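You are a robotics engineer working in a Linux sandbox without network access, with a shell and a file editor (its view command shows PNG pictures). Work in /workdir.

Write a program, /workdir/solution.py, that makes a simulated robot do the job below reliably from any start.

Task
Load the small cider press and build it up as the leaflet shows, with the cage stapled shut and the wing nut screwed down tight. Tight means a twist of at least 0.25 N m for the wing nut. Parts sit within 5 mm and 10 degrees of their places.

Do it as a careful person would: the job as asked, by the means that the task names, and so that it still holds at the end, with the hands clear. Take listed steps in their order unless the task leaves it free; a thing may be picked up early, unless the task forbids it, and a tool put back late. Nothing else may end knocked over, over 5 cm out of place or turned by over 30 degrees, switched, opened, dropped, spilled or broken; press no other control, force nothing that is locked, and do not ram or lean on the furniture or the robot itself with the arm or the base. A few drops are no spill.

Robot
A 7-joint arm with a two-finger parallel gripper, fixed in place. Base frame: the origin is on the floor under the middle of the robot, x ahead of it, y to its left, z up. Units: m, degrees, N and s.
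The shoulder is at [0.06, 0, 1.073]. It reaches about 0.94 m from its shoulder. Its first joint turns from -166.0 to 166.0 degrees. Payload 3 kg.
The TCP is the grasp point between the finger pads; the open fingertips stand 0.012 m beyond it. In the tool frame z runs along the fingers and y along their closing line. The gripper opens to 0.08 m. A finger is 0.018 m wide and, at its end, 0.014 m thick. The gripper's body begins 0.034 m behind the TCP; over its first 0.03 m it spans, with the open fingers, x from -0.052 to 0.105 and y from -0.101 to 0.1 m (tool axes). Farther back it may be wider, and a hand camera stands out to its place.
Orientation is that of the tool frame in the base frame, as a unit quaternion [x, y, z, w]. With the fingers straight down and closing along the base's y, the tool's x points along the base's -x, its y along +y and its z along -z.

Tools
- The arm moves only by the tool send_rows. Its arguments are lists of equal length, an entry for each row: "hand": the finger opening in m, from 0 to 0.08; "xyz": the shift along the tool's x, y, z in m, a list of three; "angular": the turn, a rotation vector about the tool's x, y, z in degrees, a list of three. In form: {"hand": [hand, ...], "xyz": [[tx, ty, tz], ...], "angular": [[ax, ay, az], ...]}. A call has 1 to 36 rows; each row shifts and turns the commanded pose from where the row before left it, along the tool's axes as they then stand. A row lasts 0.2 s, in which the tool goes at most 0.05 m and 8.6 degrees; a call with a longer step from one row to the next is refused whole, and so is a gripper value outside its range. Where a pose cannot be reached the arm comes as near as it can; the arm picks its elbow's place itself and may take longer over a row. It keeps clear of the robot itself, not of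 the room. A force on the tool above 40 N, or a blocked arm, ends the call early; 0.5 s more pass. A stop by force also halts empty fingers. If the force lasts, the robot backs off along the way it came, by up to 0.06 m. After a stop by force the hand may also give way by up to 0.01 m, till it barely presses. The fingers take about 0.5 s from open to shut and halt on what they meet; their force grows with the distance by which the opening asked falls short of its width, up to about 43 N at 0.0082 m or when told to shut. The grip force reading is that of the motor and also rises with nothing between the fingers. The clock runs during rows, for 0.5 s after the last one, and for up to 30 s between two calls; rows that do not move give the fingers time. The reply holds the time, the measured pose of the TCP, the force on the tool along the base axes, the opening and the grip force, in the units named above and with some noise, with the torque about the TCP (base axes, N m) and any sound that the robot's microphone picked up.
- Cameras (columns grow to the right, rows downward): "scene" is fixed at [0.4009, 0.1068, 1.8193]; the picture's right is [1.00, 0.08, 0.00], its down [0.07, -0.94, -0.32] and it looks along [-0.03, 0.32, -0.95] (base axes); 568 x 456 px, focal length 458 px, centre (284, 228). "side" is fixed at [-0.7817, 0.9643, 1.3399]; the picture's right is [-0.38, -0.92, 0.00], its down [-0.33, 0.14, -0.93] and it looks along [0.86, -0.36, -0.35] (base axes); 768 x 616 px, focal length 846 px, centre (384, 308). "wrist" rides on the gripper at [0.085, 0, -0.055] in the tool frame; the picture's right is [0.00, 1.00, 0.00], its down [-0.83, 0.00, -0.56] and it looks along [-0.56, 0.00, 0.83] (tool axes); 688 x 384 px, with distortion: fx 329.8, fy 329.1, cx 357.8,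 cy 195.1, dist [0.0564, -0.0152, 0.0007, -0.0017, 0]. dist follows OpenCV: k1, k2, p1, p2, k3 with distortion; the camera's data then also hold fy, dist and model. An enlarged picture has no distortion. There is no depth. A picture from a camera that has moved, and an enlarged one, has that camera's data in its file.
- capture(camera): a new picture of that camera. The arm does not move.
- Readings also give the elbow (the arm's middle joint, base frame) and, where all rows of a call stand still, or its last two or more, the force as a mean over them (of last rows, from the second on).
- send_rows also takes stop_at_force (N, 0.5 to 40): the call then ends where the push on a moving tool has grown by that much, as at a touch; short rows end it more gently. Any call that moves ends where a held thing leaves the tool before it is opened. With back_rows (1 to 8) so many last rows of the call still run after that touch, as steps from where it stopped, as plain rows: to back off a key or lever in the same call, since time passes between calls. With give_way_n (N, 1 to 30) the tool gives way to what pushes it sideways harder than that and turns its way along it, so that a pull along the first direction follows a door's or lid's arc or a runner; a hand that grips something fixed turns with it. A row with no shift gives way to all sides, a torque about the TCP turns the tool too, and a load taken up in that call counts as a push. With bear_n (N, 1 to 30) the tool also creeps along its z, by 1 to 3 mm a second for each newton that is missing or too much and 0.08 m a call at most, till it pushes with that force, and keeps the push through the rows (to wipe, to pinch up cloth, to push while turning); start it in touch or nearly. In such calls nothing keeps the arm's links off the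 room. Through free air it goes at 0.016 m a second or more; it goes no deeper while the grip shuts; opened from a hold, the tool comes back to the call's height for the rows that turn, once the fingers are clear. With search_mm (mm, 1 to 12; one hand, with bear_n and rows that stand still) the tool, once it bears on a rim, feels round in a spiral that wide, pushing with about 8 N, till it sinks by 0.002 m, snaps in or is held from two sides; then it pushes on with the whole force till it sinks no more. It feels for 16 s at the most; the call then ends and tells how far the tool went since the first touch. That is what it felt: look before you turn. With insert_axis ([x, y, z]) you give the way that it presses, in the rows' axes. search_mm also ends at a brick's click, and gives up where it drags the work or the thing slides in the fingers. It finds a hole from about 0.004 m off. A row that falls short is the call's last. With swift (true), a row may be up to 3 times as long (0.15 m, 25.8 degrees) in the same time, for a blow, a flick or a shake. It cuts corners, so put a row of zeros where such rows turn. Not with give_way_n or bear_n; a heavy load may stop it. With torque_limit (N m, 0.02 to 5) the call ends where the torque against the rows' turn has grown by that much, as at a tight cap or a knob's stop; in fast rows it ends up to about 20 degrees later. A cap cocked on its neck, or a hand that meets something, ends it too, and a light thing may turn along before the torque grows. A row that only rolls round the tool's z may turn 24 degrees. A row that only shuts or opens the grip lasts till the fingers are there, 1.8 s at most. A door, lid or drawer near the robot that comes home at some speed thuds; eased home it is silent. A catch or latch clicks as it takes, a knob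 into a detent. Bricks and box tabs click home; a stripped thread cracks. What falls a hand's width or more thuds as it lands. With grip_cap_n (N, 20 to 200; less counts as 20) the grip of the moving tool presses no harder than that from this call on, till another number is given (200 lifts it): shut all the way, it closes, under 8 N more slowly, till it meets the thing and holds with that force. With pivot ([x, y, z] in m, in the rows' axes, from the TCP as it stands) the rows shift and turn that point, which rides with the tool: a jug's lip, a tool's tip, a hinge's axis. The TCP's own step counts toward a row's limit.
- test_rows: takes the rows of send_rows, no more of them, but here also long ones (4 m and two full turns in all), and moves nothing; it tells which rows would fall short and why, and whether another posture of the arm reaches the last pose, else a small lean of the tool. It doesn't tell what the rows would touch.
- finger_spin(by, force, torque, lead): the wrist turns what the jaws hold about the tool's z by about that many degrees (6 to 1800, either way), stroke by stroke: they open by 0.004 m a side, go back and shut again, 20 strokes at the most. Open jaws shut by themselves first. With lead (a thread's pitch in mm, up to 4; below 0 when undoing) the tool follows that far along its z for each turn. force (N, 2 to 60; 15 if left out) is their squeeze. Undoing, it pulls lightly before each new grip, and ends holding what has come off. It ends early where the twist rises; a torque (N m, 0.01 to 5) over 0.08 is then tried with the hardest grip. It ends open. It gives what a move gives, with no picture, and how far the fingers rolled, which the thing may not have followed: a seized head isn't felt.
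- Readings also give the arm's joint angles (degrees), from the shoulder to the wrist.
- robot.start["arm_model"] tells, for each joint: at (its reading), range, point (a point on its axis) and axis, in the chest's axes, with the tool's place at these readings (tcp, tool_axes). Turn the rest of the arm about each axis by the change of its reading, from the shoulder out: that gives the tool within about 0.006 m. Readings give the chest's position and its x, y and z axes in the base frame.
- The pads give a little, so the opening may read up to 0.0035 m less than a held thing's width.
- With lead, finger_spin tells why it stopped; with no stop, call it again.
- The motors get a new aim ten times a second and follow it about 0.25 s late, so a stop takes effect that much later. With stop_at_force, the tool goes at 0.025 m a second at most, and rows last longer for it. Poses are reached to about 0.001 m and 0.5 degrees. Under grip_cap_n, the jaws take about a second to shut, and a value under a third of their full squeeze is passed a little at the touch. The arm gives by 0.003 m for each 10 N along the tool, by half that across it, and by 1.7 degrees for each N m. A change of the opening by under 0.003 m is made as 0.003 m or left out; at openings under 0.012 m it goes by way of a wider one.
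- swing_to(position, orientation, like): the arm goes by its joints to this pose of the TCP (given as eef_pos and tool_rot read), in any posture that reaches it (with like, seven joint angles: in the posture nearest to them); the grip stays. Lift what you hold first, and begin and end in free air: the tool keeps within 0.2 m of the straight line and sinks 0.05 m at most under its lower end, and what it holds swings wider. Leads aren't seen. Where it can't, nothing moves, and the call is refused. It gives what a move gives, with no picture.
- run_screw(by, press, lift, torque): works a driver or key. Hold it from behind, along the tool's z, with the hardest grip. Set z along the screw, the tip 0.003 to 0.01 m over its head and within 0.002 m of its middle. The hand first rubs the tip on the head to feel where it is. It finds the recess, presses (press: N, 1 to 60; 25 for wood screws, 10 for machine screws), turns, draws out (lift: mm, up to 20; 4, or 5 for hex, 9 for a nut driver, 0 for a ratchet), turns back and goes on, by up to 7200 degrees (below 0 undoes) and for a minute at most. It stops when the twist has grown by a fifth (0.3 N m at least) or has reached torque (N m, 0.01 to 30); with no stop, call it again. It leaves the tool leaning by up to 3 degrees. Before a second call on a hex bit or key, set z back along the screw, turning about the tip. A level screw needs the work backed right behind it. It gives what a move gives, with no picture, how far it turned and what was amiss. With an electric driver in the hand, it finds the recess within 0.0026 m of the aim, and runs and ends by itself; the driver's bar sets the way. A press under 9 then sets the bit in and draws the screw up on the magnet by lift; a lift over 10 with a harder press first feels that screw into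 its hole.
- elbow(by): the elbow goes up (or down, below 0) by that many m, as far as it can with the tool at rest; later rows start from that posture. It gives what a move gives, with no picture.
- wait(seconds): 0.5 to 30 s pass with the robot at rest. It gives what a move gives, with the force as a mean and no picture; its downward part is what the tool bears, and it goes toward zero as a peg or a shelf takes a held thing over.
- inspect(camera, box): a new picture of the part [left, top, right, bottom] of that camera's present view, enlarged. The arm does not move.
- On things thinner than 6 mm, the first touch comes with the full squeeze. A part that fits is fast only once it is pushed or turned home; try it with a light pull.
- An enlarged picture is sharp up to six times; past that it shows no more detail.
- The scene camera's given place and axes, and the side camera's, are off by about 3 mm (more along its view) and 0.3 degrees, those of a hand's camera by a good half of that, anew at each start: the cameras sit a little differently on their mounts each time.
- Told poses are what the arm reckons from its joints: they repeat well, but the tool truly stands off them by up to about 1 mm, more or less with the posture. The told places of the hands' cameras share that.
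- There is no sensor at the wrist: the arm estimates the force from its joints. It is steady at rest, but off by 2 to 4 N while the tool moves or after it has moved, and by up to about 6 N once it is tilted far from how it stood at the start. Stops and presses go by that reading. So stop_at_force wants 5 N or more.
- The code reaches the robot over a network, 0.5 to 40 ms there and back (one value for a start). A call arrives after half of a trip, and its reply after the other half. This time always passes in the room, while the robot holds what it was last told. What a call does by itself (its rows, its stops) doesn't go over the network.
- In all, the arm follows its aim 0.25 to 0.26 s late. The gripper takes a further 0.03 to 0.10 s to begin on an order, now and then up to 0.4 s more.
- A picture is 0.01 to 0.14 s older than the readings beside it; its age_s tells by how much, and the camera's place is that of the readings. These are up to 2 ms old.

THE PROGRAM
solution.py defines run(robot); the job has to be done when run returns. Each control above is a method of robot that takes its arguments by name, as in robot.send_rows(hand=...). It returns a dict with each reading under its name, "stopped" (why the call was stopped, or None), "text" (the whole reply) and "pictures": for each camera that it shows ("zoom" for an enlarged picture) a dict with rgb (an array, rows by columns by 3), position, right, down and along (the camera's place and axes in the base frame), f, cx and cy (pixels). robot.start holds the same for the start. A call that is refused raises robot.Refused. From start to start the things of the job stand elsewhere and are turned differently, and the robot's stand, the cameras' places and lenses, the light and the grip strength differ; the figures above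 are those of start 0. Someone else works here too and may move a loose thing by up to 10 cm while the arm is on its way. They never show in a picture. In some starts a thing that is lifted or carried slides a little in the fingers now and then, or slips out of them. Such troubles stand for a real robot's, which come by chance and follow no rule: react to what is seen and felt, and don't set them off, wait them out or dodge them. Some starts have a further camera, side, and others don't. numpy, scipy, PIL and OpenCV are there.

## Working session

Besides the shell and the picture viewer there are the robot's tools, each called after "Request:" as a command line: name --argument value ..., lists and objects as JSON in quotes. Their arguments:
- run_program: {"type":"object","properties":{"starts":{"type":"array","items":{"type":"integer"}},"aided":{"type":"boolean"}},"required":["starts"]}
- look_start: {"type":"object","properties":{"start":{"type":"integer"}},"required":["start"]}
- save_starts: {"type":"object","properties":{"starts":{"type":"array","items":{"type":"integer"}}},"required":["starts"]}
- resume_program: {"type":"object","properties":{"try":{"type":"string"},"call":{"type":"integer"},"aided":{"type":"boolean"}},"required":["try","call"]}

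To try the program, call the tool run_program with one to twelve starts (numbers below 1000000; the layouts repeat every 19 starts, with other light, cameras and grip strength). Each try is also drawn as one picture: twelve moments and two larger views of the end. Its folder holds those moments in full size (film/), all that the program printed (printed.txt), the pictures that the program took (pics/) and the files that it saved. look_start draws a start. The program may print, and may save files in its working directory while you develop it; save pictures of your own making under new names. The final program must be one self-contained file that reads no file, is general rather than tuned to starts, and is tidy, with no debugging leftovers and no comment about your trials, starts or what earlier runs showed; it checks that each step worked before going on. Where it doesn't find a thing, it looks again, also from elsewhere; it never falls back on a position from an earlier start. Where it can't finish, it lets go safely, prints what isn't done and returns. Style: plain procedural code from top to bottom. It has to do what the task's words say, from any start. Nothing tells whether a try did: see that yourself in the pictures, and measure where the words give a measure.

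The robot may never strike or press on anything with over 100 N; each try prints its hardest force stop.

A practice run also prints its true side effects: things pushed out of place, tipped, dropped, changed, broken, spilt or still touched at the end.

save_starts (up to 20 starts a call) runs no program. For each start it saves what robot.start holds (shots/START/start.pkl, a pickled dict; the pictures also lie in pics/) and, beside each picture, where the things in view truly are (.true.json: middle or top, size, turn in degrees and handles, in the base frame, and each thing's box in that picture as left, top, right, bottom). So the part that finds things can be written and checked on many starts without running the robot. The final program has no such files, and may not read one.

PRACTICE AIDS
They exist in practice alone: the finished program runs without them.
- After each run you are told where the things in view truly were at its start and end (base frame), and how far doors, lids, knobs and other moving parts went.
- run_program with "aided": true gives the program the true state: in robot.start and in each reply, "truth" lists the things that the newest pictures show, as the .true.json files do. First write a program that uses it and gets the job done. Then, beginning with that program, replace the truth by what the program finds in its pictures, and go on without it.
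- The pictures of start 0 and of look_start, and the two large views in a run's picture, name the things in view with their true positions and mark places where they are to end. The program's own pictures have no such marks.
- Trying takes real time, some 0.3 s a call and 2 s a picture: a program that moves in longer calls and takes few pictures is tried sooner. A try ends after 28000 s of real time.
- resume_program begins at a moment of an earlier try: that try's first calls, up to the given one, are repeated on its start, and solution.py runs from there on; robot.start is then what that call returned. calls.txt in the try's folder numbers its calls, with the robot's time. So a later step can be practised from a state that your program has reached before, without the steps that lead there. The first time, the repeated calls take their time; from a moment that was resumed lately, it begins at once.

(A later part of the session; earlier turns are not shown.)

View /workdir/a.png

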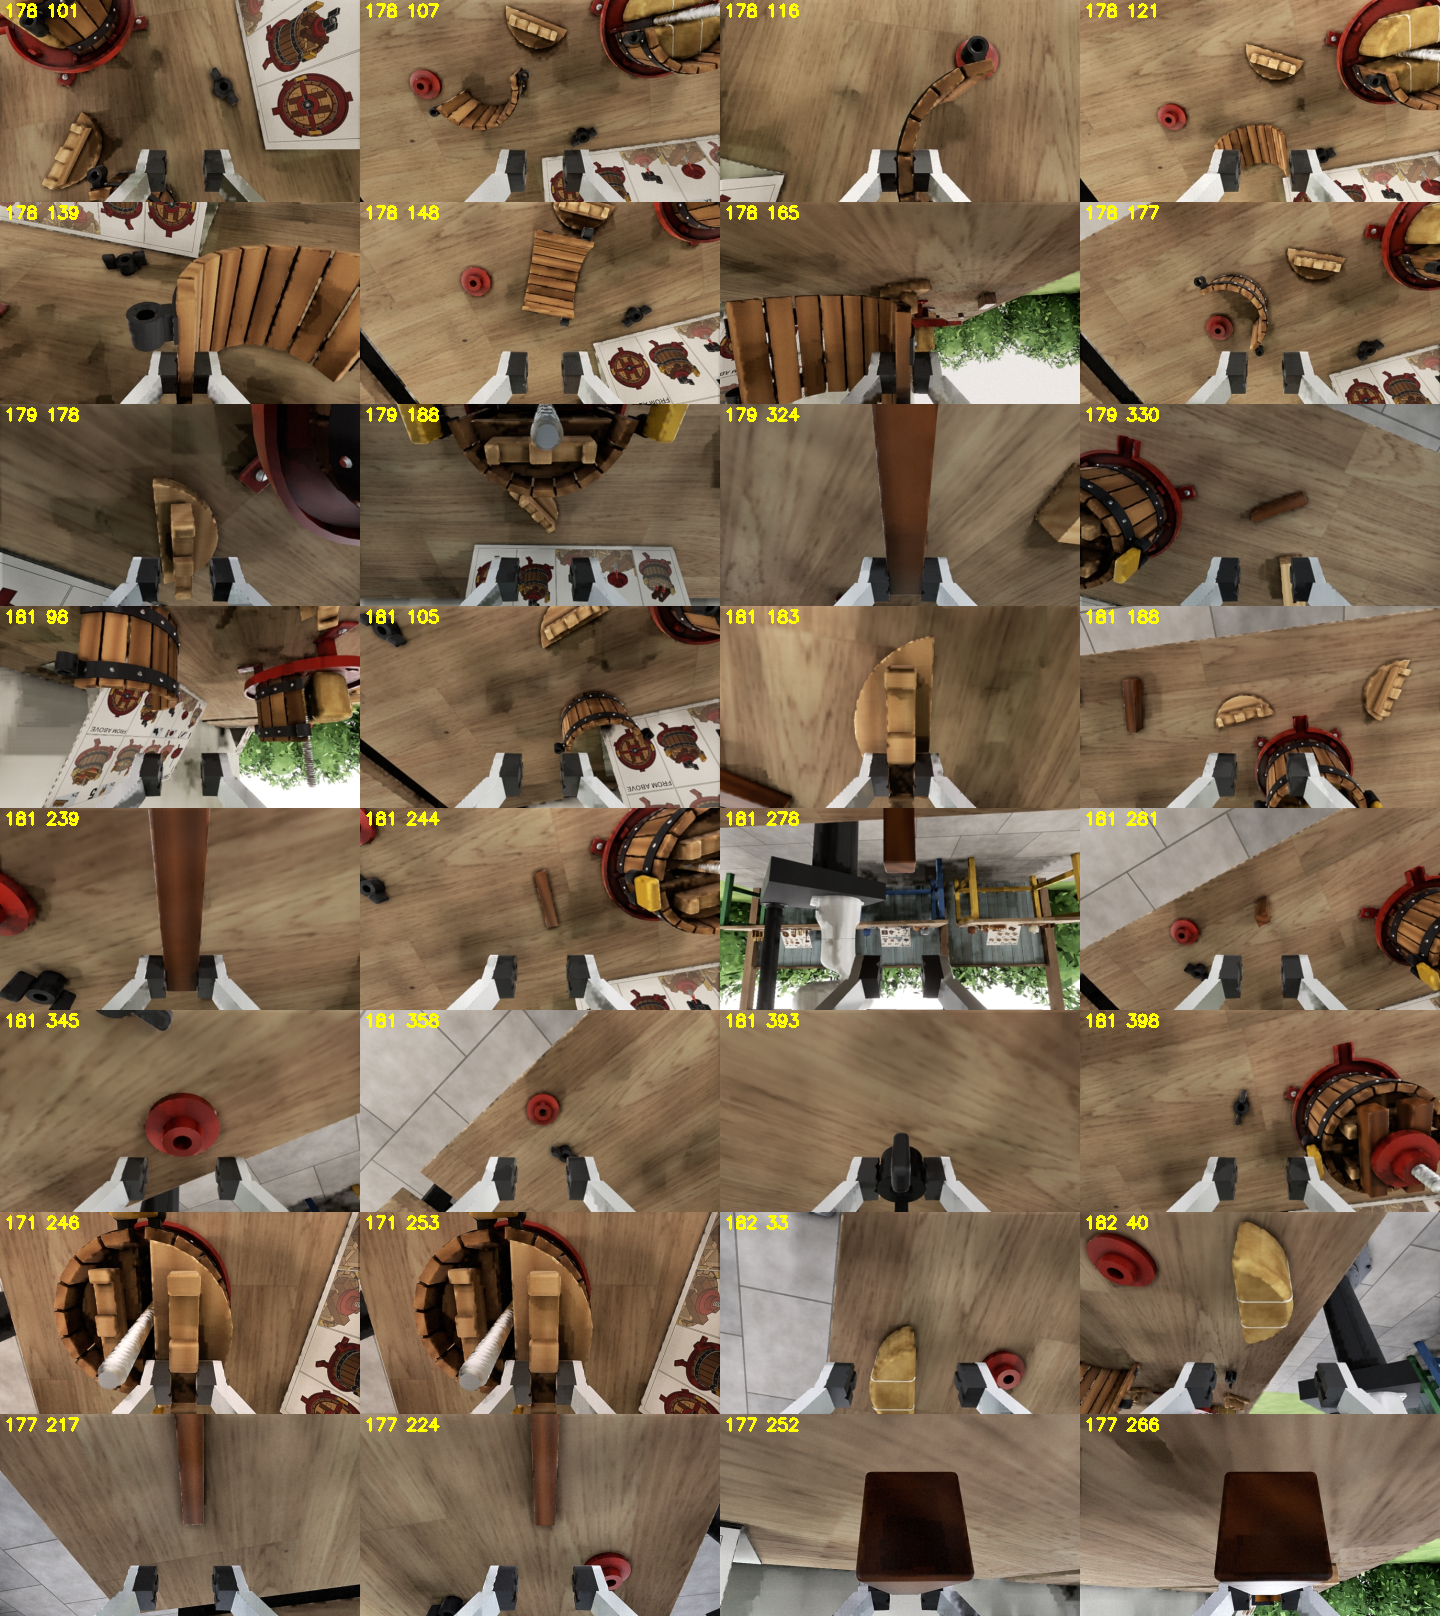

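```bash
cd /workdir && cmp solution.py final_g.py && cmp solution.py runs/101_start194/solution.py && echo "solution.py is the file that was run" && python3 -m py_compile solution.py && grep -n "^import\|^from" solution.py; echo "-- file access / truth / debug:"; grep -nE "open\(|pickle|np\.load|imread|imwrite|\.save|truth|TODO|debug|breakpoint" solution.py; echo "-- prints:"; grep -n "print(" solution.py | cut -c1-170; echo "-- mentions of trials:"; grep -niE "start [0-9]|trial|earlier run|practice|layout" solution.py; sed -n 1,16p solution.py
```

```text
solution.py is the file that was run
8:from itertools import product
10:import cv2
11:import numpy as np
12:from numpy.linalg import inv as inverse
13:from scipy.sparse.csgraph import dijkstra
14:from scipy.spatial import ConvexHull
15:from scipy.spatial.transform import Rotation
-- file access / truth / debug:
-- prints:
2344:        print('The press is built up and the wing nut is tight.')
2347:        print(f"Not done: {trouble}. Still to be fitted: {', '.join(left)}.")
-- mentions of trials:
"""Load a small cider press and build it up as its leaflet shows.

Every thing is modelled as a few convex solids. Their edges are fitted to the
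pictures to find the parts, on the bench, in the hand and in the press, and the
same solids give the clearances from which grasps and ways are chosen.
Shapes are written in mm; everything else is in m, N and degrees.
"""
from itertools import product

import cv2
import numpy as np
from numpy.linalg import inv as inverse
from scipy.sparse.csgraph import dijkstra
from scipy.spatial import ConvexHull
from scipy.spatial.transform import Rotation
```

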